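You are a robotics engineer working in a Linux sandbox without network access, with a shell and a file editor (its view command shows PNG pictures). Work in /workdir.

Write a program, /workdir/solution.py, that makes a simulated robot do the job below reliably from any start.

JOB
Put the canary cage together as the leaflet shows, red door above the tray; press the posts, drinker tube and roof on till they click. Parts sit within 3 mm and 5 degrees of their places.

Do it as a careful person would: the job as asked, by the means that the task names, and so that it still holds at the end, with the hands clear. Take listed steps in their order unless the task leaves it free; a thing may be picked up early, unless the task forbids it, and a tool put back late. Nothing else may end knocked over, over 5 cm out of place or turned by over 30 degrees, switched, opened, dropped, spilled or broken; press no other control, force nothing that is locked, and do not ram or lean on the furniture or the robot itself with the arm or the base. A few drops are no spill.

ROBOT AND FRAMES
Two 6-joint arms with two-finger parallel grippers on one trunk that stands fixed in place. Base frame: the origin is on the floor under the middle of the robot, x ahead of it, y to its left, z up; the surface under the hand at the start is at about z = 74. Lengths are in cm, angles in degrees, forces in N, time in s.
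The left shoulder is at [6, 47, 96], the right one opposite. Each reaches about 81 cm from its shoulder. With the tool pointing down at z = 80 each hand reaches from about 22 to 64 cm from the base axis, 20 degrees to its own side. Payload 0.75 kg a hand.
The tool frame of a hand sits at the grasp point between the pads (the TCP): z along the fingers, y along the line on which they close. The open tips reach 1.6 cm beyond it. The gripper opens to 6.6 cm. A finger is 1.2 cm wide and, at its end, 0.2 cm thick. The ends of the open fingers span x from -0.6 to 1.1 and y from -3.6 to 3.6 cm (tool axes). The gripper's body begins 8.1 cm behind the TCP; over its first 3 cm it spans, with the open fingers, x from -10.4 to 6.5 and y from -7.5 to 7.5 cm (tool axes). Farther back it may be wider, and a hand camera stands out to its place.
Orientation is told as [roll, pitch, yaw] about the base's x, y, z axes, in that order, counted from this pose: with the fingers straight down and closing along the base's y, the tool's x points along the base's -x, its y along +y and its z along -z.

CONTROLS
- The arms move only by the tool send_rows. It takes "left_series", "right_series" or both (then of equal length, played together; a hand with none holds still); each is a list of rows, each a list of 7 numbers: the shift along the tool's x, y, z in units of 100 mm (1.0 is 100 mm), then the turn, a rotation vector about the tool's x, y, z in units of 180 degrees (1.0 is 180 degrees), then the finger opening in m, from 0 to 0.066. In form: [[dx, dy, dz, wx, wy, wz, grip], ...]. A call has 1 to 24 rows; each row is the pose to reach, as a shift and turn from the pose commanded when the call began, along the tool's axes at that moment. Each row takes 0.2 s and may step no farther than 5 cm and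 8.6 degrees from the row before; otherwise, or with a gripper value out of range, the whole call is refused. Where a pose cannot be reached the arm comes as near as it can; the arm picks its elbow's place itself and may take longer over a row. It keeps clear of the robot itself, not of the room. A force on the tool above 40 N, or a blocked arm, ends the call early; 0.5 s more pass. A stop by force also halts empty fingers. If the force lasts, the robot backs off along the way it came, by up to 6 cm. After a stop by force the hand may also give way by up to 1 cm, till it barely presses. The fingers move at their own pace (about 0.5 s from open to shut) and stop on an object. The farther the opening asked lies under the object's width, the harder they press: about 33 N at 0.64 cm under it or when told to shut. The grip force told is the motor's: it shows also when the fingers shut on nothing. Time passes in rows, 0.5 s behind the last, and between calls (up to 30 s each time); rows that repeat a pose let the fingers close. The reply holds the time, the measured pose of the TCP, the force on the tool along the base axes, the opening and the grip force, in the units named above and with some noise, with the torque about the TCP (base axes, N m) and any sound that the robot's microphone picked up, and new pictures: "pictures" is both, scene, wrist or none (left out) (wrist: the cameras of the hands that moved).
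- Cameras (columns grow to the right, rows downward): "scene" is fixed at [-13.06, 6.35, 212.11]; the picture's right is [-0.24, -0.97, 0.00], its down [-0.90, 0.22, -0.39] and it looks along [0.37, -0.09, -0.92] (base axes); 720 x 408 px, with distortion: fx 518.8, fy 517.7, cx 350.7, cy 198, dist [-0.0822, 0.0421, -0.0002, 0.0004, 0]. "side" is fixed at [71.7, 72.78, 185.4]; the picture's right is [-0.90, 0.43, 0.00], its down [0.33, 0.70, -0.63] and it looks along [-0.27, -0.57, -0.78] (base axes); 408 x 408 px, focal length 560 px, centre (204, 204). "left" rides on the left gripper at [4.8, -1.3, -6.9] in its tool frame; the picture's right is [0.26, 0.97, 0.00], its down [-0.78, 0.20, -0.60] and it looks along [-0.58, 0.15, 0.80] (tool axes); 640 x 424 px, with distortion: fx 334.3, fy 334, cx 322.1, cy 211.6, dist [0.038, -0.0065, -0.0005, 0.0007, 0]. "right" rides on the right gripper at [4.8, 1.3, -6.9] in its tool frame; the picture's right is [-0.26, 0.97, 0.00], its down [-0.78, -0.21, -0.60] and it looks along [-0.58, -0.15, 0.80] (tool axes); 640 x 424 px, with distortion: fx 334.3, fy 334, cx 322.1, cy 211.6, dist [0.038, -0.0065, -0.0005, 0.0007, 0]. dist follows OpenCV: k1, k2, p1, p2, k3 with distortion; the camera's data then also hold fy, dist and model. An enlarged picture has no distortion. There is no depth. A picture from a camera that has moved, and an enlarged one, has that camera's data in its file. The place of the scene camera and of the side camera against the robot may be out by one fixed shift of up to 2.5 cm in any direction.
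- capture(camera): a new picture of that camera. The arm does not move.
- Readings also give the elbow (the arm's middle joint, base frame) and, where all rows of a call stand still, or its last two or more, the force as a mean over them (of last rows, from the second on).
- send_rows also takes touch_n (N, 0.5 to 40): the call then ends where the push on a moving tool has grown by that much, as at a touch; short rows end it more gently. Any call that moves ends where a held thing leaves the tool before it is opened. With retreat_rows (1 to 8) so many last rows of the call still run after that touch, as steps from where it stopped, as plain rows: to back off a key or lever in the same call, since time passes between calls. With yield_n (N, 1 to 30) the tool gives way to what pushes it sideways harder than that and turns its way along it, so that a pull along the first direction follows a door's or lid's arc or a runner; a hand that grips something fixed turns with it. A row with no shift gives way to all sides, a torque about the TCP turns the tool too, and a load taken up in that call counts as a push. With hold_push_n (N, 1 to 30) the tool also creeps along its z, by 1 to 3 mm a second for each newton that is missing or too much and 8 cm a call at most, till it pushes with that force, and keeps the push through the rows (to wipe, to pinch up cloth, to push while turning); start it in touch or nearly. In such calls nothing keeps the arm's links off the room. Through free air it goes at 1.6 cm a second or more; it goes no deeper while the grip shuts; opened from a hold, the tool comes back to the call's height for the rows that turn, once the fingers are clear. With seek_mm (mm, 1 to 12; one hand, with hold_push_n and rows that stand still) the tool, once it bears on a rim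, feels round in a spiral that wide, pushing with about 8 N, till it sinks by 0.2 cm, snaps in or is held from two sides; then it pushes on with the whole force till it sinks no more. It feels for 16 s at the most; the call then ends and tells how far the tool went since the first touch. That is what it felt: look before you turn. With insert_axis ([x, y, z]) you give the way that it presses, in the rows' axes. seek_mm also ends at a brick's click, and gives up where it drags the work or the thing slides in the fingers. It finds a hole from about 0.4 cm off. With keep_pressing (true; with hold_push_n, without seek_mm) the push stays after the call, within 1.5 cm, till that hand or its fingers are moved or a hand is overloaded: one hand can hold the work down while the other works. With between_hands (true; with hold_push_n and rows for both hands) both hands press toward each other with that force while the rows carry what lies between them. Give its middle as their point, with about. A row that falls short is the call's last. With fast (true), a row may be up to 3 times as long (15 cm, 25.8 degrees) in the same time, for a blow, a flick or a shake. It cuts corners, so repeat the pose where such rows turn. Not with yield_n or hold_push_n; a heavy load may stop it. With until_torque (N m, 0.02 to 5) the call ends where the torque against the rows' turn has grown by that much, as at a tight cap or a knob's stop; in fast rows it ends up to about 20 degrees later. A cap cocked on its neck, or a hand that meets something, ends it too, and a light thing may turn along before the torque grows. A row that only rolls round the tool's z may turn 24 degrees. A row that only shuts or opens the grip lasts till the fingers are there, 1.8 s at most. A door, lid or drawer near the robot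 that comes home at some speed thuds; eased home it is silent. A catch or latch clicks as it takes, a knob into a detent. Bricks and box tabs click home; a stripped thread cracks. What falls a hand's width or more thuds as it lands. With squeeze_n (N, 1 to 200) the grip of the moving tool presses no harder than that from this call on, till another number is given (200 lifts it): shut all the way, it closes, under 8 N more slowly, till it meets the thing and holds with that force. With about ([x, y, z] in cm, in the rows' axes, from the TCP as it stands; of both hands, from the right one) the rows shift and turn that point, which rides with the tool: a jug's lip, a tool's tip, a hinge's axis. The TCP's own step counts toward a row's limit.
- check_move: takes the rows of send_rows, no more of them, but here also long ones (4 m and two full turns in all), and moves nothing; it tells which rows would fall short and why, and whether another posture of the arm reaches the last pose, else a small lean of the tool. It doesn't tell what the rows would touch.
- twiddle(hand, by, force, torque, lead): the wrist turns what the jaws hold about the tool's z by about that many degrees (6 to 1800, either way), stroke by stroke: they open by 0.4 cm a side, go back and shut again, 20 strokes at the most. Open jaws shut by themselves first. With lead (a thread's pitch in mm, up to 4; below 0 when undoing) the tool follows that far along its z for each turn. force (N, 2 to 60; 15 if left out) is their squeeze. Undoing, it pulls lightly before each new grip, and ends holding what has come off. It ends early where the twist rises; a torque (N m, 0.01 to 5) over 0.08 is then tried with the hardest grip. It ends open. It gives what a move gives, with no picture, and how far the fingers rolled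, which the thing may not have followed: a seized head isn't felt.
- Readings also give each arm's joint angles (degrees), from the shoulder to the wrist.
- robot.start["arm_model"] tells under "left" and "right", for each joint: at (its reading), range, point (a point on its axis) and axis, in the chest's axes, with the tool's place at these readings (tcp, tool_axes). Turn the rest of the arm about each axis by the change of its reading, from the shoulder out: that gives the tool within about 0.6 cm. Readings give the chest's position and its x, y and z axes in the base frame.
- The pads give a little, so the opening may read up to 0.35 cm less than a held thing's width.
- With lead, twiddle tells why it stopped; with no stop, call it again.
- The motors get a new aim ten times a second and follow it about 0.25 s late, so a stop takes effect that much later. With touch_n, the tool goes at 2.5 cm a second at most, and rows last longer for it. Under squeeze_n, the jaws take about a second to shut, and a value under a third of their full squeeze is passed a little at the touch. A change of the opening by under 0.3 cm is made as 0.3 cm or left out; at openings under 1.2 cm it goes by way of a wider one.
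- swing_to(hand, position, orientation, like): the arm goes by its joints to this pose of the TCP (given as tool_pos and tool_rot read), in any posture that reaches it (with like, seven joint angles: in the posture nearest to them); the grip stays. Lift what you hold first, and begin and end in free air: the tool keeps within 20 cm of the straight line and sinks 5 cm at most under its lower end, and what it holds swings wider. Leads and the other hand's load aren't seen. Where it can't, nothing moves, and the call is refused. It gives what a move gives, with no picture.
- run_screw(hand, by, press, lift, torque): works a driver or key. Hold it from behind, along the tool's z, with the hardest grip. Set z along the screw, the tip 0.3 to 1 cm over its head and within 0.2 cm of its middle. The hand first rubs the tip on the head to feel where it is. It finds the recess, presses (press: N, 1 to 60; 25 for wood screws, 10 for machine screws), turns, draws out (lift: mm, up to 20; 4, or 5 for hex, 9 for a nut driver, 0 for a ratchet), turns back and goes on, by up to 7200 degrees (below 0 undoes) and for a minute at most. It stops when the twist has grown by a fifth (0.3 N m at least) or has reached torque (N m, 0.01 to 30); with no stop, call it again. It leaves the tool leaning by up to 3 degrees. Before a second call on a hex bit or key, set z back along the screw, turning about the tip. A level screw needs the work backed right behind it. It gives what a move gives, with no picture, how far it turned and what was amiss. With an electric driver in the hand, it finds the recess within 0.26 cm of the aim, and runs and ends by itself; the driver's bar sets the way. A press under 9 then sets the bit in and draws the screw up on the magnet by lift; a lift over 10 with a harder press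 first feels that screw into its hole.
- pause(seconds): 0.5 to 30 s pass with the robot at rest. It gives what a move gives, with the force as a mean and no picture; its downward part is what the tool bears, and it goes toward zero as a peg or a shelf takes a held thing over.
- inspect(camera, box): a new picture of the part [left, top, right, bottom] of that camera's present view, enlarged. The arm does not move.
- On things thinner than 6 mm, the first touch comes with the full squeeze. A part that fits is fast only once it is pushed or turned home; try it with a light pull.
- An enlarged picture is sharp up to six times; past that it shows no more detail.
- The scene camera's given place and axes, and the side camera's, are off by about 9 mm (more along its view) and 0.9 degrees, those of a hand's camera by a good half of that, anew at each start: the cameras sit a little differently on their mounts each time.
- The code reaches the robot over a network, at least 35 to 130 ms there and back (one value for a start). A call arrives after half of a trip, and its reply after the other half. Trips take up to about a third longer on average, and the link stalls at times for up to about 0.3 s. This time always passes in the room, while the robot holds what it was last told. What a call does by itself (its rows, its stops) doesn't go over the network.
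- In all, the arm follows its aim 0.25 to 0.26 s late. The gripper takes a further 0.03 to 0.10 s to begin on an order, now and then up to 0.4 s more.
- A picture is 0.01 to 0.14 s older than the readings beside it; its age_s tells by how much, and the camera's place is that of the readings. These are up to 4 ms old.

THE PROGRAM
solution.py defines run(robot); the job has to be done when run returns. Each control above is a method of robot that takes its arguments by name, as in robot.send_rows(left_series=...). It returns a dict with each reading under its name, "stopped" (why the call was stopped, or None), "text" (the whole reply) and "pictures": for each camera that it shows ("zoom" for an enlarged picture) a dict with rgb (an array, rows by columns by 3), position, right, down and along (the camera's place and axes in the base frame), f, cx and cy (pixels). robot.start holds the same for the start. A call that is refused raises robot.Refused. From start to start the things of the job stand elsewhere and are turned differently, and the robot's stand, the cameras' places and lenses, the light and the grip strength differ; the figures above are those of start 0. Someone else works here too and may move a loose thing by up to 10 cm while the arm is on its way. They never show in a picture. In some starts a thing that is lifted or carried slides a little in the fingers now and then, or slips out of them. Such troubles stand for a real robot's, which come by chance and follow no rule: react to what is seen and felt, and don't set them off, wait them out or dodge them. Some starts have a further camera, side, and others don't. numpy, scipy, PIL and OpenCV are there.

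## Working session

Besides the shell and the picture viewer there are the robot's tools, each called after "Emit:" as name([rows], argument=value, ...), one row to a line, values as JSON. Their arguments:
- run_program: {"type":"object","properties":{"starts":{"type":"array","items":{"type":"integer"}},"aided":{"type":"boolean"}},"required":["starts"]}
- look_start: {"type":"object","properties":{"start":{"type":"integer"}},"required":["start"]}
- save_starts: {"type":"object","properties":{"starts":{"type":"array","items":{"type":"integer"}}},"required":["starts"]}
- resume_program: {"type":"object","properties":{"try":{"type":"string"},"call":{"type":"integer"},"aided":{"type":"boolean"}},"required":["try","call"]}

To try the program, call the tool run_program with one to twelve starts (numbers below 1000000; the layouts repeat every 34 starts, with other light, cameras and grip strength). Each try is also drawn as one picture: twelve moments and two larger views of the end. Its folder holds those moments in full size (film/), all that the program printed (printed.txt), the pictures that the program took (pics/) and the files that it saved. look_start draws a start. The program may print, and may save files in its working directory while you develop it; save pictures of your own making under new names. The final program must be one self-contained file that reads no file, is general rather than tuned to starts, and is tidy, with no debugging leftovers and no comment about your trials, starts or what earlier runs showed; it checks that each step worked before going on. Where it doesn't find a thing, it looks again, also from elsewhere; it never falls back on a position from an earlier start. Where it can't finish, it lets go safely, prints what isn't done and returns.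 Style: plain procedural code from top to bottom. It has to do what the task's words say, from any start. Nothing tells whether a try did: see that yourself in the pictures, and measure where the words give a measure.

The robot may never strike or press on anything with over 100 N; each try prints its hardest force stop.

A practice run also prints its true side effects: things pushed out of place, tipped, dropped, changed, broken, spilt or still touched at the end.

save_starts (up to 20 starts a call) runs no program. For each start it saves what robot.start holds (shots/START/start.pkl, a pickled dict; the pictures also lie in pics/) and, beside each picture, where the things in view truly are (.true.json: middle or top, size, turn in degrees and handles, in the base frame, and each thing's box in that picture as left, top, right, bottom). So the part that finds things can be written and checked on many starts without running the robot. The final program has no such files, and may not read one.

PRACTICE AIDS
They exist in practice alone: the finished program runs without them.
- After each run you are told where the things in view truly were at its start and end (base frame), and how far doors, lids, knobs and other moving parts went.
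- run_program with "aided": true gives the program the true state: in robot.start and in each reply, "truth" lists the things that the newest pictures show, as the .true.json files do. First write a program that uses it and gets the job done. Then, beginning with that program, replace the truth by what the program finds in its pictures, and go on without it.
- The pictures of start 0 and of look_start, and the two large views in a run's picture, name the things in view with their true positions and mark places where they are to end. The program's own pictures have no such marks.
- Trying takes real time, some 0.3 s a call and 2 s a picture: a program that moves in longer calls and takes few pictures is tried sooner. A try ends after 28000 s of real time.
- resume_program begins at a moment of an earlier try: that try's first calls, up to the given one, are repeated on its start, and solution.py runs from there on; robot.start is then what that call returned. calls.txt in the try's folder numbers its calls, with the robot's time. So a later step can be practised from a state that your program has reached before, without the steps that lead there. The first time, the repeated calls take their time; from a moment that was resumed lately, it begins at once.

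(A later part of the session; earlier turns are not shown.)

```bash
cd /workdir/dev; cat src/h_survey.py
```

```text
# ---------------------------------------------------------------- finding things on the table

CELL, UNSEEN, BLURS = 0.4, -0.25, (1.3, 0.8, 0.5, 0.3)
PLAN = np.stack(np.meshgrid(np.arange(0, 104, CELL), np.arange(-88, 80, CELL), TABLE, indexing="ij"), -1)[:, :, 0]
MAIN = {"base": GREEN, "roof": GREEN, "post rack": GREEN, "panel rack": WHITE, "tray": WHITE, "grille": WHITE,
        "feeder": YELLOW, "foot": BLUE, "tube": PALE, "perch rack": PINE, "cuttlebone": WHITE, "post": GREEN,
        "clip panel": WHITE, "door panel": WHITE, "end panel": WHITE, "perch": PINE}
TWO_WAY = ("roof", "post rack", "grille", "cuttlebone", "post", "perch")
LOOK_ALIKES = {"post rack": [shift(y=5), shift(y=-5)], "feeder": [FLIPS["feeder"]], "tray": [shift(y=2) @ turn("z", 180)]}


def cells_of(points):
    return np.round((points[:, :2] - PLAN[0, 0, :2]) / CELL).astype(int)


def loose(names):
    return [name for name in names if name in things and things[name]["shape"] and things[name]["parent"] is None]


def lying(kind, *turns):
    """Poses in which a part rests on the table over the origin, one for each turn."""
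    corners = SHAPES[kind]["corners"]
    spots = [apply(pose, corners) for pose in turns]
    return [shift(*-(s.min(0) + s.max(0))[:2] / 2, -s[:, 2].min()) @ pose for s, pose in zip(spots, turns)]


@lru_cache(maxsize=None)
def rests_of(kind):
    """The poses in which a part can lie on the table; it starts in the first."""
    upright, sides = turn("x", 0), [turn("x", 90), turn("x", 180), turn("y", 90), turn("y", -90)]
    turns = {"tube": [sides[0], upright, sides[1]], "cuttlebone": [upright, sides[0]], "post": sides[:1], "feeder": [upright, *sides],
             "foot": [upright, *(turn("y", 90) @ turn("z", roll) for roll in (-12.5, -167.5))]}
    return lying(kind, *turns.get(kind, sides[:1] if kind.endswith("panel") else [upright]))


@lru_cache(maxsize=None)
def filled(rack, names):
    parts = [moved(post_solids() if rack == "post rack" else SHAPES[kind_of(name)]["solids"], RACKED[rack][name]) for name in names]
    unseen = [moved(SHAPES[kind_of(name)]["unseen"], RACKED[rack][name]) for name in names]
    return make_shape(SHAPES[rack]["solids"] + sum(parts, []), 0.5, sum(unseen, []))


def left_in(rack):
    return tuple(name for name in RACKED.get(rack, ()) if name not in things or things[name]["parent"] == rack)


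def look_of(kind):
    """The shape by which a thing is first found: a rack with its parts in it."""
    return filled(kind, left_in(kind)) if kind in RACKED else SHAPES[kind]


def table_view(pics, colour, without):
    """One camera's pictures laid on the table's plane: how well each cell suits a thing of a colour, and its surround."""
    eye = pose_of(pics[0]["camera"])
    rays = apply(inv(eye), PLAN)
    bodies = [(shape.get("whole", shape), pose) for shape, pose in bodies_from(eye, without)]
    met = first_hit(bodies, rays[::2, ::2].reshape(-1, 3))[1].reshape(rays[::2, ::2].shape[:2])
    hidden = cv2.dilate(np.kron((met >= 0) & ((met != WOOD) | (colour == PINE)), np.ones((2, 2), "u1")), np.ones((3, 3)))
    inner, outer = np.full(hidden.shape, UNSEEN, "f4"), np.full(hidden.shape, 0.2, "f4")
    for pic in pics:
        pixels = project(pic, rays)
        shown = (hidden == 0) & (rays[..., 2] > 1) & (pixels > 0).all(2) & (pixels < pic["size"] - 1).all(2)
        if shown.any():
            blur = 0.3 * CELL * pic["f"][0] / np.median(rays[..., 2][shown])
            own, wood = (sample(cv2.GaussianBlur(pic["tints"][c], (0, 0), blur), pixels)[shown] for c in (colour, WOOD))
            inner[shown], outer[shown] = 2 * own - 1, 0.8 * wood + 0.2 - 1.6 * own
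    return inner, outer


def outline(shape, middle, pose, colour, spot, half):
    """The cells round middle that the shape's solids of one colour cover as seen from spot, and those next to them."""
    masks = np.zeros((2, 6 * half + 3, 6 * half + 3), "u1")
    solids, points = shape["whole"]["solids"], apply(pose, shape["whole"]["corners"]) + middle
    flat = spot[:2] + (points[:, :2] - spot[:2]) * (spot[2] - TABLE) / np.maximum(spot[2] - points[:, 2:], 2)
    cells = np.round(((flat - middle[:2]) / CELL + half)[:, ::-1] * 24 + 8).astype("i4")
    first = 0
    for k, part in enumerate(solids):
        own = part["colour"] == (WOOD if colour == PINE else colour) and k < len(shape["solids"])
        corners, first = cells[first:first + len(part["points"])], first + len(part["points"])
        cv2.fillConvexPoly(masks[int(own)], cv2.convexHull(corners), 255, shift=3)
    rest, inside = (cv2.resize(mask, (2 * half + 1,) * 2, interpolation=cv2.INTER_AREA).astype("f4") / 255 for mask in masks)
    inside = inside ** 2
    return inside, (cv2.dilate(inside, np.ones((9, 9))) - cv2.dilate(inside, np.ones((3, 3)))) * (1 - 0.7 * rest)


def search(pics, name, near=None, within=0.0):
    """Poses on the table at which a thing might show in one camera's pictures, the best first.

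    Near a given point they differ in their turn; else they lie at different places."""
    kind, spot = kind_of(name), pose_of(pics[0]["camera"])[:3, 3]
    shape, colour = look_of(kind), MAIN[kind]
    views = table_view(pics, colour, family_of(name))
    if kind in ("post rack", "panel rack"):
        views = cv2.dilate(views[0], np.ones((2, 2))), views[1]
    size = int(2 * radius_of(shape) / CELL) | 1
    zone = (PLAN[..., 0] > 10) & (PLAN[..., 0] < 72) if near is None else norm(PLAN[..., :2] - near[:2], axis=2) < within
    zone &= cv2.blur((views[0] > 0).astype("f4"), (size, size)) > min(0.03, 35 / size ** 2)
    zone &= cv2.blur((views[1] > 0.6).astype("f4"), (max(size + 12, 55),) * 2) > 0.15
    rests = rests_of(kind) if name in things else rests_of(kind)[:1]
    side, found = 40 if spot[2] > TABLE + 80 else 20, []
    for i, j, (k, rest) in itertools.product(range(0, PLAN.shape[0], side), range(0, PLAN.shape[1], side), enumerate(rests)):
        cells = np.argwhere(zone[i:i + side, j:j + side]) + (i, j)
        if not len(cells):
            continue
        (top, left), (bottom, right) = cells.min(0), cells.max(0) + 1
        middle, corners = PLAN[(top + bottom - 1) // 2, (left + right - 1) // 2], apply(rest, shape["corners"])
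        grow = (spot[2] - TABLE) / max(spot[2] - TABLE - corners[:, 2].max(), 8)
        half = int((norm(corners[:, :2], axis=1).max() * grow + norm(middle[:2] - spot[:2]) * (grow - 1)) / CELL) + 6
        maps = [np.pad(view, half)[top:bottom + 2 * half, left:right + 2 * half] for view in views]
        for yaw in range(0, 180 if kind in TWO_WAY else 360, 6 if kind == "panel rack" else 10 if size > 25 else 20):
            pose = turn("z", yaw) @ rest
            kernels = outline(shape, middle, pose, colour, spot, half)
            inside = cv2.matchTemplate(maps[0], kernels[0] / (kernels[0].sum() + 1e-6), cv2.TM_CCORR)
            if inside.max() < (-0.9 if size > 25 else -0.7):
                break
            if inside.max() < -0.4:
                continue
            around = cv2.matchTemplate(maps[1], kernels[1] / (kernels[1].sum() + 1e-6), cv2.TM_CCORR)
            score = np.where(zone[top:bottom, left:right], np.minimum(inside, around) * 0.6 + (inside + around) * 0.2, -1)
            a, b = np.unravel_index(score.argmax(), score.shape)
            found.append((score[a, b], k, shift(*PLAN[top + a, left + b]) @ pose))
    best, counts = [], [0] * len(rests)
    for _, k, pose in sorted(found, key=lambda option: -option[0]):
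        if counts[k] < 5 and all(gap(pose, other)[0] > 6 or near is not None and gap(pose, other)[1] > 35 for other in best):
            best.append(pose)
            counts[k] += 1
    return best


def likeliest(pic, name, candidates):
    """Fits each candidate pose in a picture, then the look-alikes of the best.

    Gives the fit with most to show for it, and its share of edges found."""
    eye, shape = pose_of(pic["camera"]), look_of(kind_of(name))
    others, lean = bodies_from(eye, family_of(name)), 4 if name in state.fallen else 1

    def fitted(pose):
        upright = frame(pose[:3, :3].T, middle_of(shape))
        cov = spread((0.5, 0.5, 0.3), (lean, lean, 5 if radius_of(shape) > 5 else 12), upright)
        found, _, share, length = best_fit(pic, shape, inv(eye) @ pose, cov, others)
        return (share - 0.3) * np.sqrt(length), eye @ found, share

    best = max(map(fitted, candidates), key=lambda fit: fit[0])
    return max([best] + [fitted(best[1] @ way) for way in LOOK_ALIKES.get(kind_of(name), ())], key=lambda fit: fit[0])[1:]


def put_on_table(pic, name, found):
    """Starts anew with a thing that a picture shows at about this pose, resting on the table."""
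    kind, known = kind_of(name), name == "base" and name in things and things[name]["votes"] > SURE / 2
    if known and gap(found, pose_of(name))[1] > 90:
        found = found @ FLIPS[name]
    rest = max(rests_of(kind), key=lambda rest: rest[2, :3] @ found[2, :3])
    pose = shift(*(found @ inv(rest))[:2, 3], TABLE) @ turn("z", yaw_of(found @ inv(rest))) @ rest
    high, lean = (0.7, 5) if name in state.fallen and kind in ("post", "perch") else (0.04, 0.15)
    add_thing(name, look_of(kind), None, pose, spread((4, 4, high), (lean, lean, 15), inv(rest)))
    things[name]["votes"] = SURE * known
    for part in left_in(name):
        forget(part)
    sight(pic, name, 0.2, found)
    things[name]["shape"] = SHAPES[kind]
    for part in left_in(name):
        slack = ((0.3, 0.05, 0.04), (1.5, 0.2, 0.2)) if "panel" in name else ((0.08, 0.08, 0.04), (0.5, 0.5, 1))
        add_thing(part, SHAPES[kind_of(part)], name, RACKED[name][part], spread(*slack))


def spot(pics, name, near=None, within=0.0):
    """Seeks a thing in the pictures that a camera has just taken, and checks the likely places in enlarged ones."""
    camera, shape, finds = pics[0]["camera"].split()[0], look_of(kind_of(name)), []
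    for place in search(pics, name, near, within)[:1 if near is not None else 4]:
        focus = apply(place, middle_of(shape))
        pic = take_picture(camera, focus, radius_of(shape) + 3)
        found, share = likeliest(pic, name, [place] + search([pic], name, focus, 3.0))
        finds.append((share, len(finds), pic, found))
        if share > 0.5:
            break
    log("spot", camera, name, [round(float(f[0]), 2) for f in finds])
    if not finds or max(finds)[0] < 0.42:
        return False
    put_on_table(max(finds)[2], name, max(finds)[3])
    return True


def draw_back():
    for hand in free_hands():
        park(hand, 105)


def overview():
    """Pictures of the whole table from the scene camera, with the free arms drawn back."""
    draw_back()
    return [take_picture("scene"), *(take_picture("scene", (42, y, TABLE), 32) for y in (-35, 20))]


def forget(name):
    if name in things:
        things[name]["shape"] = None


def lose(name):
    """Gives a thing up for lost, somewhere on the table. What falls from a hand may come to lean on something."""
    if name in things:
        if things[name]["parent"] in HANDS:
            state.fallen.add(name)
        put_thing(name, None, pose_of(name), spread(3, 20))
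        forget(name)


def back_in_rack(name):
    """Whether a part that was lost stands in its place in its rack, as after a short fall."""
    for rack in (rack for rack in RACKED if name in RACKED[rack]):
        slack = {"panel rack": ((1.2, 0.05, 0.1), (3, 0.5, 0.3)), "post rack": (0.1, 2), "perch rack": ((0.1, 1.2, 0.1), 1)}[rack]
        add_thing(name, SHAPES[kind_of(name)], rack, RACKED[rack][name], spread(*slack))
        middle = apply(pose_of(name), middle_of(things[name]["shape"]))
        seen = measure([name], rack, [middle], radius_of(things[name]["shape"]) + 2, 0.03, free_hands(), most=3)[name]
        if seen.count(True) > seen.count(False):
            return True
        lose(name)
    return False


def new_tints(pic, name, focus):
    """What a picture adds to the search for a part near focus.

    For each of its colours and some blurs (cm), a map shows thin lines of that colour that no known thing accounts for."""
    back, maps = inv(pose_of(pic["camera"])), {}
    scale = pic["f"][0] / apply(back, focus)[2]
    for colour in np.unique(SHAPES[kind_of(name)]["colour"]):
        points = np.vstack([apply(back @ pose_of(other), thing["shape"]["point"][thing["shape"]["colour"] == colour])
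                            for other, thing in things.items() if thing["shape"] and other != name])
        cols, rows = np.clip(project(pic, points), 0, pic["size"] - 1).astype(int).T
        known = np.zeros(pic["tints"].shape[1:], "u1")
        known[rows, cols] = 1
        tint = pic["tints"][colour] * (1 - 0.6 * cv2.dilate(known, np.ones((int(0.6 * scale) + 2,) * 2)))
        for blur in BLURS:
            lines = np.subtract(*(cv2.GaussianBlur(tint, (0, 0), wide * scale) for wide in (blur, 1.5 + 2 * blur)))
            maps[colour, blur] = np.pad(lines[1:-1, 1:-1], 1)
    return {**pic, "back": back, "maps": maps, "others": bodies_from(inv(back), [name])}


def tumbled(name, views, focus, yaw):
    """The poses that best suit some views, among all in which a panel may lie or lean near focus after a fall."""
    shape, draw = SHAPES[kind_of(name)], state.random.uniform(-1, 1, (6, 90000))
    corners, points = shape["corners"] - middle_of(shape), shape["point"] - middle_of(shape)
    marks = {colour: state.random.permutation(points[shape["colour"] == colour])[:50 if colour == WHITE else 10]
             for colour in np.unique(shape["colour"])}
    turns = Rotation.from_euler("yxz", np.c_[10 * draw[0], 100 * draw[1], yaw + 40 * draw[2]], degrees=True).as_matrix()
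    spots = np.c_[focus[:2] + 14 * draw[3:5].T, TABLE + 1.25 + 1.25 * draw[5] - (turns[:, 2] @ corners.T).min(1)]
    for blur in np.repeat(BLURS, 2):
        score = np.zeros(len(spots))
        for view, colour, first in itertools.product(views, marks, range(0, len(spots), 10000)):
            some = slice(first, first + 10000)
            placed = marks[colour] @ turns[some].transpose(0, 2, 1) + spots[some, None]
            pixels = project(view, placed @ view["back"][:3, :3].T + view["back"][:3, 3])
            score[some] += sample(view["maps"][colour, blur], pixels).sum(1)
        order = np.argsort(-score)
        cells = np.c_[spots, 8 * turns[:, :, 2], 8 * turns[:, :, 0]][order] // 4
        best = order[np.sort(np.unique(cells, axis=0, return_index=True)[1])[:int(150 * blur)]]
        poses = [frame(turns[k], spots[k]) @ shift(*-middle_of(shape)) for k in best]
        steps = blur * state.random.normal(size=(len(best) * 100, 6))
        steps[::100] = 0
        turns = Rotation.from_rotvec(0.09 * steps[:, :3]).as_matrix() @ np.repeat(turns[best], 100, 0)
        spots = np.repeat(spots[best], 100, 0) + 0.7 * steps[:, 3:]
    return [pose for k, pose in enumerate(poses) if all(gap(pose, other)[0] + gap(pose, other)[1] / 5 > 3 for other in poses[:k])][:5]


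def spot_panel(name):
    """Seeks a fallen panel near where it was last, from above and from two sides. It may lean on those in the rack."""
    shape, before = SHAPES[kind_of(name)], pose_of(name)
    focus, views = np.r_[apply(before, middle_of(shape))[:2], TABLE + 5], []
    hand = min(HANDS, key=lambda hand: norm(SHOULDER[hand] - focus) + 100 * (arms[hand]["holds"] is not None))
    for other in left_in("panel rack"):
        loosen(other, 0, (4, 0, 0))
    for camera in ("scene", hand, hand):
        if camera == hand:
            places = [q for _, q in viewpoints(hand, focus, 13, room_for(hand), (35, 50, 65))]
            places.sort(key=lambda q: -min(norm(apply(view["back"], tool_at(hand, q)[:3, 3])) for view in views))
            run_path(hand, next(filter(None, (find_path(hand, q, room_for(hand)) for q in places)), [joints_now(hand)]))
        pic = take_picture(camera, focus, 22)
        for other in left_in("panel rack"):
            sight(pic, other, 0.35)
        views.append(new_tints(pic, name, focus))
    cov, finds = spread(0.4, 2.5, shift(*middle_of(shape))), []
    for pose in tumbled(name, views, focus, yaw_of(before)):
        fits = np.array([best_fit(view, shape, view["back"] @ pose, cov, view["others"])[2:] for view in views])
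        finds.append((fits[:, 0] @ fits[:, 1] / (fits[:, 1].sum() + 200), len(finds), pose))
    log("spot panel", [round(float(f[0]), 2) for f in finds], apply(max(finds)[2], middle_of(shape)), max(finds)[2][2, :3])
    if max(finds)[0] < 0.36:
        return False
    add_thing(name, shape, None, max(finds)[2], cov)
    measure([name], None, apply(pose_of(name), shape["corners"]), 14, 0.01, [hand], most=3)
    return True


def find(name):
    """Finds a thing anywhere on the table: from above, and else with the hands' cameras, place by place."""
    before = pose_of(name)[:3, 3] if name in things else None
    lose(name)
    draw_back()
    if back_in_rack(name) or name in PANELS and spot_panel(name) or spot(overview(), name):
        return
    places = [(x, y, TABLE) for x in (20, 42) for y in (-50, -25, 0, 25, 45)]
    for place in places if before is None else [before] + sorted(places, key=lambda place: norm(place - before)):
        hand = min(HANDS, key=lambda hand: norm(SHOULDER[hand] - place) + 100 * (arms[hand]["holds"] is not None))
        views = viewpoints(hand, np.array(place), 14, room_for(hand), (50, 65))
        path = next(filter(None, (find_path(hand, q, room_for(hand)) for _, q in views[:5])), None)
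        if path:
            run_path(hand, path)
            if spot([take_picture(hand)], name, np.array(place), 22):
                return
    raise Trouble(f"the {kind_of(name)} was not found")


def map_table(pics):
    """Notes how far each cell lies inside the table's edge, and points over whatever else stands at its back and sides."""
    inner, outer = table_view(pics, BLACK, ())
    top = cv2.morphologyEx((outer > 0.7).astype("u1"), cv2.MORPH_OPEN, np.ones((7, 7)))
    _, labels, sizes, _ = cv2.connectedComponentsWithStats(top)
    cells = np.argwhere((labels > 0) & (sizes[labels, 4] > 0.3 * sizes[1:, 4].max()))
    cells = np.vstack([cells, *(cells_of(apply(pose_of(name), things[name]["shape"]["corners"])) for name in loose(things))])
    top = cv2.fillConvexPoly(np.zeros_like(top), cv2.convexHull(cells[:, ::-1].astype("i4")), 1)
    state.table = cv2.distanceTransform(top, cv2.DIST_L2, 5) * CELL
    strange = cv2.morphologyEx(((outer < 0.5) & (inner != UNSEEN)).astype("u1"), cv2.MORPH_OPEN, np.ones((11, 11)))
    strange &= (PLAN[..., 0] > 58) | (np.abs(PLAN[..., 1]) > 70) & (PLAN[..., 0] > 20)
    rim = (strange > cv2.erode(strange, np.ones((9, 9)))) & (PLAN[..., 0] < 85)
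    state.clutter = np.vstack([PLAN[::4, ::4][rim[::4, ::4]] + (0, 0, z) for z in range(1, 28, 2)])


def survey():
    pics = overview()
    names = ["base", "roof", "post rack", "tray", "panel rack", "grille", "feeder 1", "feeder 2", "foot", "perch rack",
             "tube", "cuttlebone"]
    missing = [name for name in names if not spot(pics, name)]
    map_table(pics)
    return missing


def calibrate(hand):
    """Looks at the base from several postures, which tells how the arm's joints and its camera are off."""
    focus, slot = apply(pose_of("base"), (0, 0, 3)), arms[hand]["offset slot"]
    views = [q for _, q in viewpoints(hand, focus, 12, room_for(hand), (35, 55, 75), 20)]
    good = 0
    while views and good < 3:
        left = [np.trace(cov_after(hand, ["base"], focus, 12, q)[slot, slot]) * (1 + 0.05 * effort(joints_now(hand), q)) for q in views]
        path = find_path(hand, views.pop(int(np.argmin(left))), room_for(hand))
        if path:
            run_path(hand, path)
            good += bool(sight(take_picture(hand, focus, 13), "base"))
    if not good:
        raise Trouble(f"the {hand} hand's camera does not find the base")
```

```bash
cd /workdir/dev; cat src/i_plan.py
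```

```text
# ---------------------------------------------------------------- where the parts go, and how they can be held

CLIP_SEAT, DOOR_SEAT = shift(0, 6, 4.6) @ turn("z", 180), shift(0, -6, 4.6)
SEATS = {"grille": [shift(z=2.6)], "tray": [shift(0, -2.4, 0.34)], "clip panel": [CLIP_SEAT], "door panel": [DOOR_SEAT],
         "post": [shift(x, y, 4.6) for x in (-10, 10) for y in (-6, 6)],
         "end panel": [shift(10 * s, 0, 4.6) @ turn("z", 90 * s) for s in (-1, 1)],
         "perch": [shift(x, 0, 11.6) for x in (-4.5, 4.5)], "cuttlebone": [CLIP_SEAT @ shift(0, 0.8, 8.2)],
         "foot": [DOOR_SEAT @ shift(7.17, -1.85, 2.1)], "tube": [shift(z=3.4)],
         "feeder": [shift(11.45 * s, 0, 5.9) @ turn("z", 90 * s) for s in (-1, 1)], "roof": [shift(z=18.7)]}
HOMES = {"cuttlebone": ("perch rack", shift(0, -10, 4.1) @ turn("z", 90)),
         **{name: ("panel rack", pose) for name, pose in RACKED["panel rack"].items()}}

# The ways by which a part may come to its seat, as poses against the seat; it is let go at the last.
PANEL_WAY = [[shift(z=16.2), shift(z=8), shift()]]
LEANING = shift(z=-3.5) @ turn("x", -8) @ shift(z=3.5)
CORNERED = [shift(8.9 - inset, 5.1 - inset, z) @ turn("y", 5) @ turn("x", -8.5) @ shift(-8.9, -5.1)
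            for inset, z in ((0.8, 3.4), (0.52, 2.7), (-0.6, 0.05))]
WAYS = {"base": [[shift(z=2.5), shift()]], "post": [[shift(z=3.2), shift()]], "roof": [[shift(z=3), shift()]],
        "grille": [[turn("z", flip) @ step @ turn("z", flip) for step in (*CORNERED, shift())] for flip in (0, 180)],
        "tray": [[shift(0, -14, 2), shift(0, -13.2, 0.1), shift(y=-8.2)]],
        "clip panel": PANEL_WAY, "door panel": PANEL_WAY, "end panel": PANEL_WAY,
        "perch": [[shift(z=9.5) @ turn("z", a), shift(z=3.5) @ turn("z", a), shift(z=2.5), shift(z=0.4)] for a in (-32, 32)],
        "cuttlebone": [[shift(0, 2.5, 10.5) @ LEANING, shift(0, 1, 3.5) @ LEANING, shift(z=3) @ LEANING, shift(z=0.9) @ LEANING]],
        "foot": [[shift(0, -3.5, 1.5), shift(z=1.5), shift()]], "feeder": [[shift(0, -2.3, 1.7), shift(z=1.7), shift()]],
        "tube": [[shift(0, -0.8, 3), shift(z=1.5), shift()]]}
TIGHT = 0.12


def twins_of(kind):
    """The turns that leave a part as it is."""
    if kind == "perch":
        return [turn("z", flip) @ turn("y", roll) for flip in (0, 180) for roll in range(-45, 46, 15)]
    step = {"post": 90, "tube": 15, "grille": 180, "roof": 180, "end panel": 180, "cuttlebone": 180}.get(kind, 360)
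    return [turn("z", angle) for angle in range(0, 360, step)]


def pinches(point, yaw, width, most, cost=0.0, pose=np.eye(4), backs=(0.3, 0.9)):
    """Grasps on a point that close along the y axis turned by yaw, from above or tilted by up to most degrees."""
    return [(pose @ shift(*point) @ turn("z", yaw) @ DOWN @ turn("y", tilt) @ turn("z", flip) @ shift(-0.15, 0, -back),
             width, cost + 0.5 * back + 0.004 * abs(tilt))
            for tilt in range(-most, most + 1, 15) for flip in (0, 180) for back in backs]


def all_pinches(kind):
    if kind == "base":
        return sum([pinches((x, 6.3 * s, 4.2), 0, 2.2, 30, 0.2 * abs(x), backs=(0.7,)) for s in (-1, 1) for x in (-5, 0, 5)]
                   + [pinches((10.2 * s, 0, 4.2), 90, 2.4, 30, 1.5, backs=(0.7,)) for s in (-1, 1)], [])
    if kind == "tray":
        return pinches((0, -6.45, 1), 90, 2.4, 75) + sum([pinches((8.15 * s, y, 0.8), 90, 0.3, 60, 1 - 0.2 * y, backs=(1.1,)) for s in (-1, 1) for y in (-1.5, 0.5)], []) \
            + pinches((0, -5.1, 1.3), 0, 0.6, 45, 1, shift(2.8)) + pinches((0, -5.1, 1.3), 0, 0.6, 45, 1, shift(-2.8))
    if kind == "post":
        return sum([pinches((0, 0, z), yaw, 2.5 if yaw % 90 else 1.8, 105, 0.05 * z + 3 * bool(yaw % 90), backs=(0.2,))
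                    for z in (4, 7, 10, 12.6) for yaw in (0, 45, 90, 135)], []) \
            + sum([pinches((0, y, 0), 90, 1.8, 15, 4, turn("z", yaw) @ turn("x", 90), (1.1,)) for y in (4, 8) for yaw in range(0, 360, 90)], [])
    if "panel" in kind:
        half = 5.5 if kind == "end panel" else 9.5
        top = [pinches((x, 0, 13.3), 0, 0.4, 75, 0.35 * abs(x) + 0.3, backs=(-0.6, 0.3)) for x in np.linspace(2 - half, half - 2, 5)]
        sides = [pinches((-z * s, 0, half - 0.4), 0, 0.4, 60, 8, turn("y", 90 * s), (0.3,)) for s in (-1, 1) for z in (4, 8, 11.5)]
        knobs = {"clip panel": [(0, 5.7, 4)], "door panel": [(-4.5, 6.9, 1.9), (4.5, 6.9, 1.9)]}.get(kind, [])
        return sum(top + sides + [pinches((x, -z, 1), 90, width, 45, 8, turn("x", -90), (1.05,)) for x, z, width in knobs], [])
    if kind == "perch":
        return sum([pinches((0, y, 0), 90, 1.2, 60, 0.3 * abs(y), turn("y", roll)) for y in (-2, 0, 2) for roll in range(-30, 31, 15)], []) \
            + sum([pinches((0, y, 0), 90, 1.2, 0, 4 + 0.3 * abs(y), backs=(1.2,)) for y in (-2, 0, 2)], [])
    if kind == "cuttlebone":
        return sum([pinches((0, 0, z), 90, 3.1, 105, 0.2 * z) + pinches((0, 0, z), 0, 1, 105, 0.2 * z) for z in (0.5, 1.8)], []) \
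            + sum([pinches((0, 0, 0), 90, 3.1, 0, 4, shift(z=-1.2) @ turn("x", side), (1.27,)) for side in (-90, 90)], [])
    if kind == "foot":
        return sum([pinches((0, 0, 2), yaw, 3, 90, abs(yaw - 90) / 30, backs=(0.5, 1.05)) for yaw in range(0, 180, 10)], []) \
            + pinches((0, 1.15, 2.9), 0, 5.3, 90, 5, backs=(1.1, 1.5))
    if kind == "feeder":
        return sum([pinches((0, -0.4, z), 90, 4.4, 90, 0.1 * z) for z in (2, 3)], []) + pinches((0, -1.87, 3.3), 0, 0.25, 60, 1) \
            + sum([pinches((2.07 * s, -0.4, 3.3), 90, 0.25, 45, 1.5) for s in (-1, 1)], []) \
            + pinches((0, -0.4, 1.3), 0, 3.2, 105, 5, backs=(0.6,))
    if kind == "tube":
        return sum([pinches((0, 0, 3.6), yaw, 2.78, 120, backs=(0.5, 1.0)) for yaw in range(0, 180, 15)], [])
    return pinches((0, 0, 1.4), 90, 0.56, 75) if kind == "grille" else pinches((0, 0, 6.25), 0, 1.26, 75)


def hand_gap(pose, width, points):
    """The least gap (cm, up to 1) between points and a hand at a pose; the body is given a wider berth."""
    shape = hand_shape(round(width, 1))
    local = points_near(shape, pose, points, 1.5)
    return min(1.0, (outside(shape, local).min(1) - BERTH).min()) if len(local) else 1.0


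@lru_cache(maxsize=None)
def grasps_of(kind):
    """The holds on a part: each is a cost, the tool's pose in the part's frame and the width between the pads."""
    return [(cost, pose, width) for pose, width, cost in all_pinches(kind)
            if min(hand_gap(pose, width + more, SHAPES[kind]["fine"]) for more in (0.3, 1.2)) > 0]


def close_room(hand, spot, name, planned=False):
    """What is in the way of an arm that moves a part, with closely set points near spot. The other arm will make room."""
    without = family_of(name)
    clouds = [apply(pose_of(other), thing["shape"]["fine"]) for other, thing in things.items()
              if thing["shape"] and other not in without and norm(pose_of(other)[:3, 3] - spot) < 45]
    if holder_of(name) == OTHER[hand] and not planned:
        clouds.append(apply(pose_of(OTHER[hand]), hand_shape(round(arms[OTHER[hand]]["width"], 1))["fine"]))
    fine = np.vstack([*clouds, state.clutter])
    return {**room_for(hand, without, alone=True), "fine": np.asfortranarray(fine[norm(fine - spot, axis=1) < 34]), "known": {},
            "load": SHAPES[kind_of(name)]["corners"], "tight": -0.1 if holder_of(name) == hand else TIGHT}


def way_cost(hand, poses, width, room):
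    """What it costs in closeness to things that the arm stands at these poses of its tool; infinite where it can't."""
    least = 1.0
    for pose in poses:
        key = round(width, 1), np.round(pose * 50).astype(int).tobytes()
        if key not in room["known"]:
            tips = apply(pose, hand_shape(round(width, 1))["corners"][:16])
            free = min(floor_gap(tips), hand_gap(pose, width, room["fine"]))
            q = joints_for(hand, pose) if free > room["tight"] else None
            room["known"][key] = -1 if q is None else min(free, clearance(hand, q, room, width, fingers=False) - 0.7)
        least = min(least, room["known"][key])
        if least <= room["tight"]:
            return np.inf
    return 4 * max(0.6 - least, 0)


def way_strain(hand, poses):
    """The worst strain along poses of the tool (the last axis but two runs along the way)."""
    q = solve_joints(hand, poses)
    jump = np.abs(np.diff(q, axis=-2)).max((-1, -2))
    return np.where(jump < 70, strain(hand, q).max(-1), np.inf)


def way_off(hand, tool, width, room):
    """The best place for an open hand to come from to a grasp, or go to after it, with its cost."""
    offs = [tool @ shift(z=-4.5), shift(z=3.5) @ tool @ shift(z=-1.5), shift(z=5) @ tool]
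    costs = []
    for off in offs:
        costs.append(0.7 * len(costs) + way_cost(hand, [blend(tool, off, 0.5), off], width, room)
                     + 0.3 * way_strain(hand, np.array([tool, off])))
        if costs[-1] < 1:
            break
    return min(costs), offs[int(np.argmin(costs))]


def lift_of(name, pose):
    """Where a part goes first when it is taken up: straight up, and out from under the deck."""
    kind = kind_of(name)
    under = DECK_EDGE + 1.5 - apply(pose, SHAPES[kind]["corners"])[:, 0].min()
    if ("panel" in kind or kind == "post") and pose[2, 2] > 0.9:
        return pose @ shift(z=3.2)
    return shift(max(under, 0), 0, 2 if under > 0 else 3.5 if kind == "cuttlebone" else 2.5) @ pose


def stop_cost(hand, name, pose, grasp, width, room):
    """What it costs to take a part up, or put it down, at a pose."""
    cost = way_cost(hand, [pose @ grasp], width + 1.2, room)
    cost += cost < np.inf and way_cost(hand, [lift_of(name, pose) @ grasp], width, room)
    return cost + (cost < np.inf and way_off(hand, pose @ grasp, width + 1.2, room)[0])


def route_cost(hand, route, grasp, width, room):
    if floor_gap(apply(route[0], room["load"])) < 0.5:
        return np.inf
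    cost = way_cost(hand, [route[-1] @ grasp], width + 0.7, room)
    cost += cost < np.inf and way_cost(hand, route[:-1] @ grasp, width, room)
    return cost + (cost < np.inf and way_off(hand, route[-1] @ grasp, width + 0.7, room)[0])


def holds_on(hand, name):
    """The grasps that a hand has or can get on a part where it is, each as (cost, pose in the part's frame, width)."""
    parent, pose = things[name]["parent"], pose_of(name)
    if parent in HANDS:
        return [(0.0, inv(things[name]["pose"]), arms[hand]["span"])] if parent == hand else []
    costs, poses, widths = (np.array(column) for column in zip(*grasps_of(kind_of(name))))
    costs = costs + way_strain(hand, np.stack([pose @ poses, lift_of(name, pose) @ poses], 1))
    room = close_room(hand, pose[:3, 3], name)
    holds = [(costs[k] + stop_cost(hand, name, pose, poses[k], widths[k], room), poses[k], widths[k])
             for k in np.nonzero(costs < np.inf)[0]]
    return sorted([hold for hold in holds if hold[0] < np.inf], key=lambda hold: hold[0])


def routes_to(kind, seat, ways=None):
    """For each way to a seat and each twin of the part, the part's poses along it."""
    return np.array([[seat @ step @ twin for step in way] for way in ways or WAYS[kind] for twin in twins_of(kind)])


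def seatings(hand, name, routes, holds, count=1):
    """The best pairs of a hold and a route (in the room's frame), each as (cost, hold, number of the route).

    Routes that leave the part upright are liked better."""
    if not holds:
        return []
    table = way_strain(hand, routes[:, None] @ np.array([hold[1] for hold in holds])[:, None]) + [hold[0] for hold in holds]
    table += 4 * (routes[:, -1:, 2, 2] < 0.98)
    room, found = close_room(hand, routes[0, -1, :3, 3], name, True), {}
    for r, k in zip(*np.unravel_index(np.argsort(table, axis=None), table.shape)):
        bound = sorted(option[0] for option in found.values())[count - 1] if len(found) >= count else np.inf
        if table[r, k] >= bound:
            break
        cost = table[r, k] + route_cost(hand, routes[r], *holds[k][1:], room)
        if cost < found.get(k, [np.inf])[0]:
            found[k] = cost, holds[k], r
    return sorted(found.values(), key=lambda option: option[0])[:count]


def bare_spots(name):
    """Points on the table that are clear of all things but this one, and of the room that has to stay free.

    On a crowded side of the table, a narrower margin has to do."""
    spots, size = PLAN[55:140:5, 55:350:5].reshape(-1, 3), radius_of(SHAPES[kind_of(name)])
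    spots = spots[state.table[tuple(cells_of(spots).T)] > 0.7 * size + 2]
    near, free = (tree.query(spots)[0] - size for tree in (room_for(None, family_of(name), alone=True)["tree"], cKDTree(state.keep_free)))
    bare = (near > 2) & (free > 6)
    for side in (spots[:, 1] > 0, spots[:, 1] < 0):
        if (bare & side).sum() < 8:
            bare |= side & (near > 1) & (free > 3.5)
    return spots[bare]


def nearest(spots, x, y):
    return spots[np.argsort(norm(spots[:, :2] - (x, y), axis=1))]


def stops_for(name, aloft):
    """Poses in which a part can wait for a new grasp: on the table, or in the air between the hands."""
    kind, now = kind_of(name), pose_of(name)
    if aloft:
        leans = [turn("x", a) for a in (-30, 0, 30)] + [turn("y", a) for a in (-45, 45)] + [turn("x", 90), turn("y", 90)]
        spots, poses = [(x, y, z) for x in (28, 38) for y in (-10, 0, 10) for z in (102, 108)], leans
        poses = [pose @ shift(*-middle_of(SHAPES[kind])) for pose in poses]
    else:
        spots = bare_spots(name)
        spots = spots[spots[:, 0] > DECK_EDGE + 13] if kind == "cuttlebone" else spots
        spots = [*some_of(nearest(spots, 35, 0), 40), *nearest(spots, 35, 45)[:10:2], *nearest(spots, 35, -45)[:10:2]]
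        if kind == "feeder" and set(state.seated) == {"grille", "tray"}:
            spots += list(apply(pose_of("grille"), [(x, 0, 0.3) for x in (-4.5, 4.5)]))
        rests = rests_of(kind) if kind == "cuttlebone" else rests_of(kind)[:1]
        poses = [max([rest @ twin for rest in rests for twin in twins_of(kind)], key=lambda pose: pose[2, :3] @ now[2, :3])]
    return np.array([shift(*spot) @ turn("z", yaw) @ pose for spot in spots for yaw in range(0, 360, 20) for pose in poses]).reshape(-1, 4, 4)


def hands_apart(old, new):
    """For two lists of holds on one part: the gaps (cm, up to 1) between the two hands, both a little open."""
    clouds = [apply(pose, hand_shape(round(width + 1.2, 1))["fine"]) for _, pose, width in new]
    return np.array([[hand_gap(pose, width + 0.8, cloud) for cloud in clouds] for _, pose, width in old])


def pass_cost(stop, giver, old, taker, new, name, rooms):
    """What it costs to pass a part from one grasp to another at a stop."""
    cost, spot = 0.0, stop[:3, 3].round(-1)
    for hand, (_, grasp, width), (_, facing, span) in ((giver, old, new), (taker, new, old)):
        if (hand, *spot) not in rooms:
            rooms[(hand, *spot)] = close_room(hand, spot, name, True)
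        room = rooms[(hand, *spot)]
        if stop[2, 3] < TABLE + 10:
            cost += stop_cost(hand, name, stop, grasp, width, room)
        else:
            q, load = solve_joints(hand, stop @ grasp), apply(inv(grasp), SHAPES[kind_of(name)]["cloud"])
            bodies = arm_bodies(OTHER[hand], solve_joints(OTHER[hand], stop @ facing), span + 0.8)
            limbs = np.vstack([apply(pose, shape["cloud"]) for shape, pose in bodies[1:]])
            if not clearance(hand, q, {**room, "points": np.vstack([room["points"], limbs])}, width, load) > 2.5:
                return np.inf
            room = {**room, "known": {}, "fine": np.vstack([room["fine"], apply(bodies[0][1], bodies[0][0]["fine"])])}
            cost += way_off(hand, stop @ grasp, width + 1.0, room)[0]
        if cost == np.inf:
            break
    return cost


def some_of(items, count):
    """The first third of so many items, and the rest spread over what remains."""
    rest = range(count // 3, len(items))
    return list(items[:count // 3]) + [items[k] for k in rest[::len(rest) // (count - count // 3) + 1]]


def plan_relay(name, holds, routes, aloft, choice=None):
    """The best stop between a hold that a hand can get and one that suits the routes; without routes, any of a choice will do."""
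    stops, rooms, options = stops_for(name, aloft), {}, []
    if not len(stops) or not any(holds.values()):
        return {"cost": np.inf}

    def usable(some):
        return [hold for hold in some if apply(stops[0] @ hold[1], hand_shape(round(hold[2] + 1.2, 1))["corners"])[:, 2].min() > TABLE + TIGHT]

    def table(hand, some):
        tools = stops[:, None] @ np.array([hold[1] for hold in some])
        after = tools @ shift(z=-4.5) if aloft else shift(z=3) @ tools
        upward = np.maximum(tools[..., 2, 2] + 0.1, 0)
        return way_strain(hand, np.stack([tools, after], 2)) + 6 * upward + [hold[0] for hold in some]

    every = usable(sorted(choice or grasps_of(kind_of(name)), key=lambda hold: hold[0]))
    olds = {hand: some_of(usable(holds[hand]), 75) for hand in HANDS}
    news = {hand: some_of(every if routes is None else [(cost, *hold[1:]) for cost, hold, _ in seatings(hand, name, routes, every, 90)], 75)
            for hand in HANDS}
    tables = [{hand: table(hand, some[hand]) for hand in HANDS if some[hand]} for some in (olds, news)]
    far = norm(stops[:, :3, 3] - pose_of(name)[:3, 3], axis=1)[:, None] / 40
    for giver, taker in itertools.product(*tables):
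        a, b = tables[0][giver], tables[1][taker]
        if aloft and giver != taker:
            apart = hands_apart(olds[giver], news[taker])
            i, j = np.nonzero(apart > 0.5)
            total = a[:, i] + b[:, j] + far + 4 * (1 - apart[i, j])
            options += [(total[s, k], s, giver, i[k], taker, j[k]) for s in range(len(stops)) for k in np.argsort(total[s])[:2]]
        elif not aloft:
            options += [(a[s, i] + b[s, j] + far[s, 0], s, giver, i, taker, j)
                        for s in range(len(stops)) for i in np.argsort(a[s])[:2] for j in np.argsort(b[s])[:2]]
    best = {"cost": np.inf}
    for cost, s, giver, i, taker, j in sorted(options)[:1500]:
        if cost + 2.3 >= best["cost"]:
            break
        cost += 2 + pass_cost(stops[s], giver, olds[giver][i], taker, news[taker][j], name, rooms)
        if cost < best["cost"]:
            best = {"cost": cost, "hand": giver, "hold": olds[giver][i], "stop": stops[s], "new hold": news[taker][j]}
    return best


def plan_return(name, holds, routes):
    """Plans to lend a part to the hand that can't seat it, so that the other can take it back with a better grasp."""
    for hand in HANDS:
        wanted = [option[1] for option in seatings(hand, name, routes, grasps_of(kind_of(name)), 90)]
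        if wanted and holds[hand]:
            lent = some_of(grasps_of(kind_of(name)), 150)
            lent = [hold for hold, apart in zip(lent, hands_apart(lent, wanted)) if (apart > 0.8).sum() > 2]
            plan = plan_relay(name, {hand: holds[hand], OTHER[hand]: []}, None, True, lent)
            return {**plan, "cost": plan["cost"] + 15}
    return {"cost": np.inf}


def plan_for(name, routes, direct):
    """How a part gets along one of the routes: straight away, or, if that costs too much, by way of a stop for a new grasp."""
    holds = {hand: holds_on(hand, name) for hand in HANDS}
    plans = [{"cost": cost, "hand": hand, "hold": hold, "route": r} for hand in HANDS if routes is not None
             for cost, hold, r in seatings(hand, name, routes, holds[hand])] + [{"cost": np.inf}]
    slender = kind_of(name) in ("post", "perch") or "panel" in name or name == "cuttlebone" and routes is not None
    if not slender and all(plan["cost"] > direct for plan in plans):
        plans.append(plan_relay(name, holds, routes, False))
    if name != "base" and routes is not None and all(plan["cost"] > direct for plan in plans):
        plans.append(plan_relay(name, holds, routes, True))
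    if slender and routes is not None and all(plan["cost"] == np.inf for plan in plans):
        plans.append(plan_return(name, holds, routes))
    return min(plans, key=lambda plan: plan["cost"])
```

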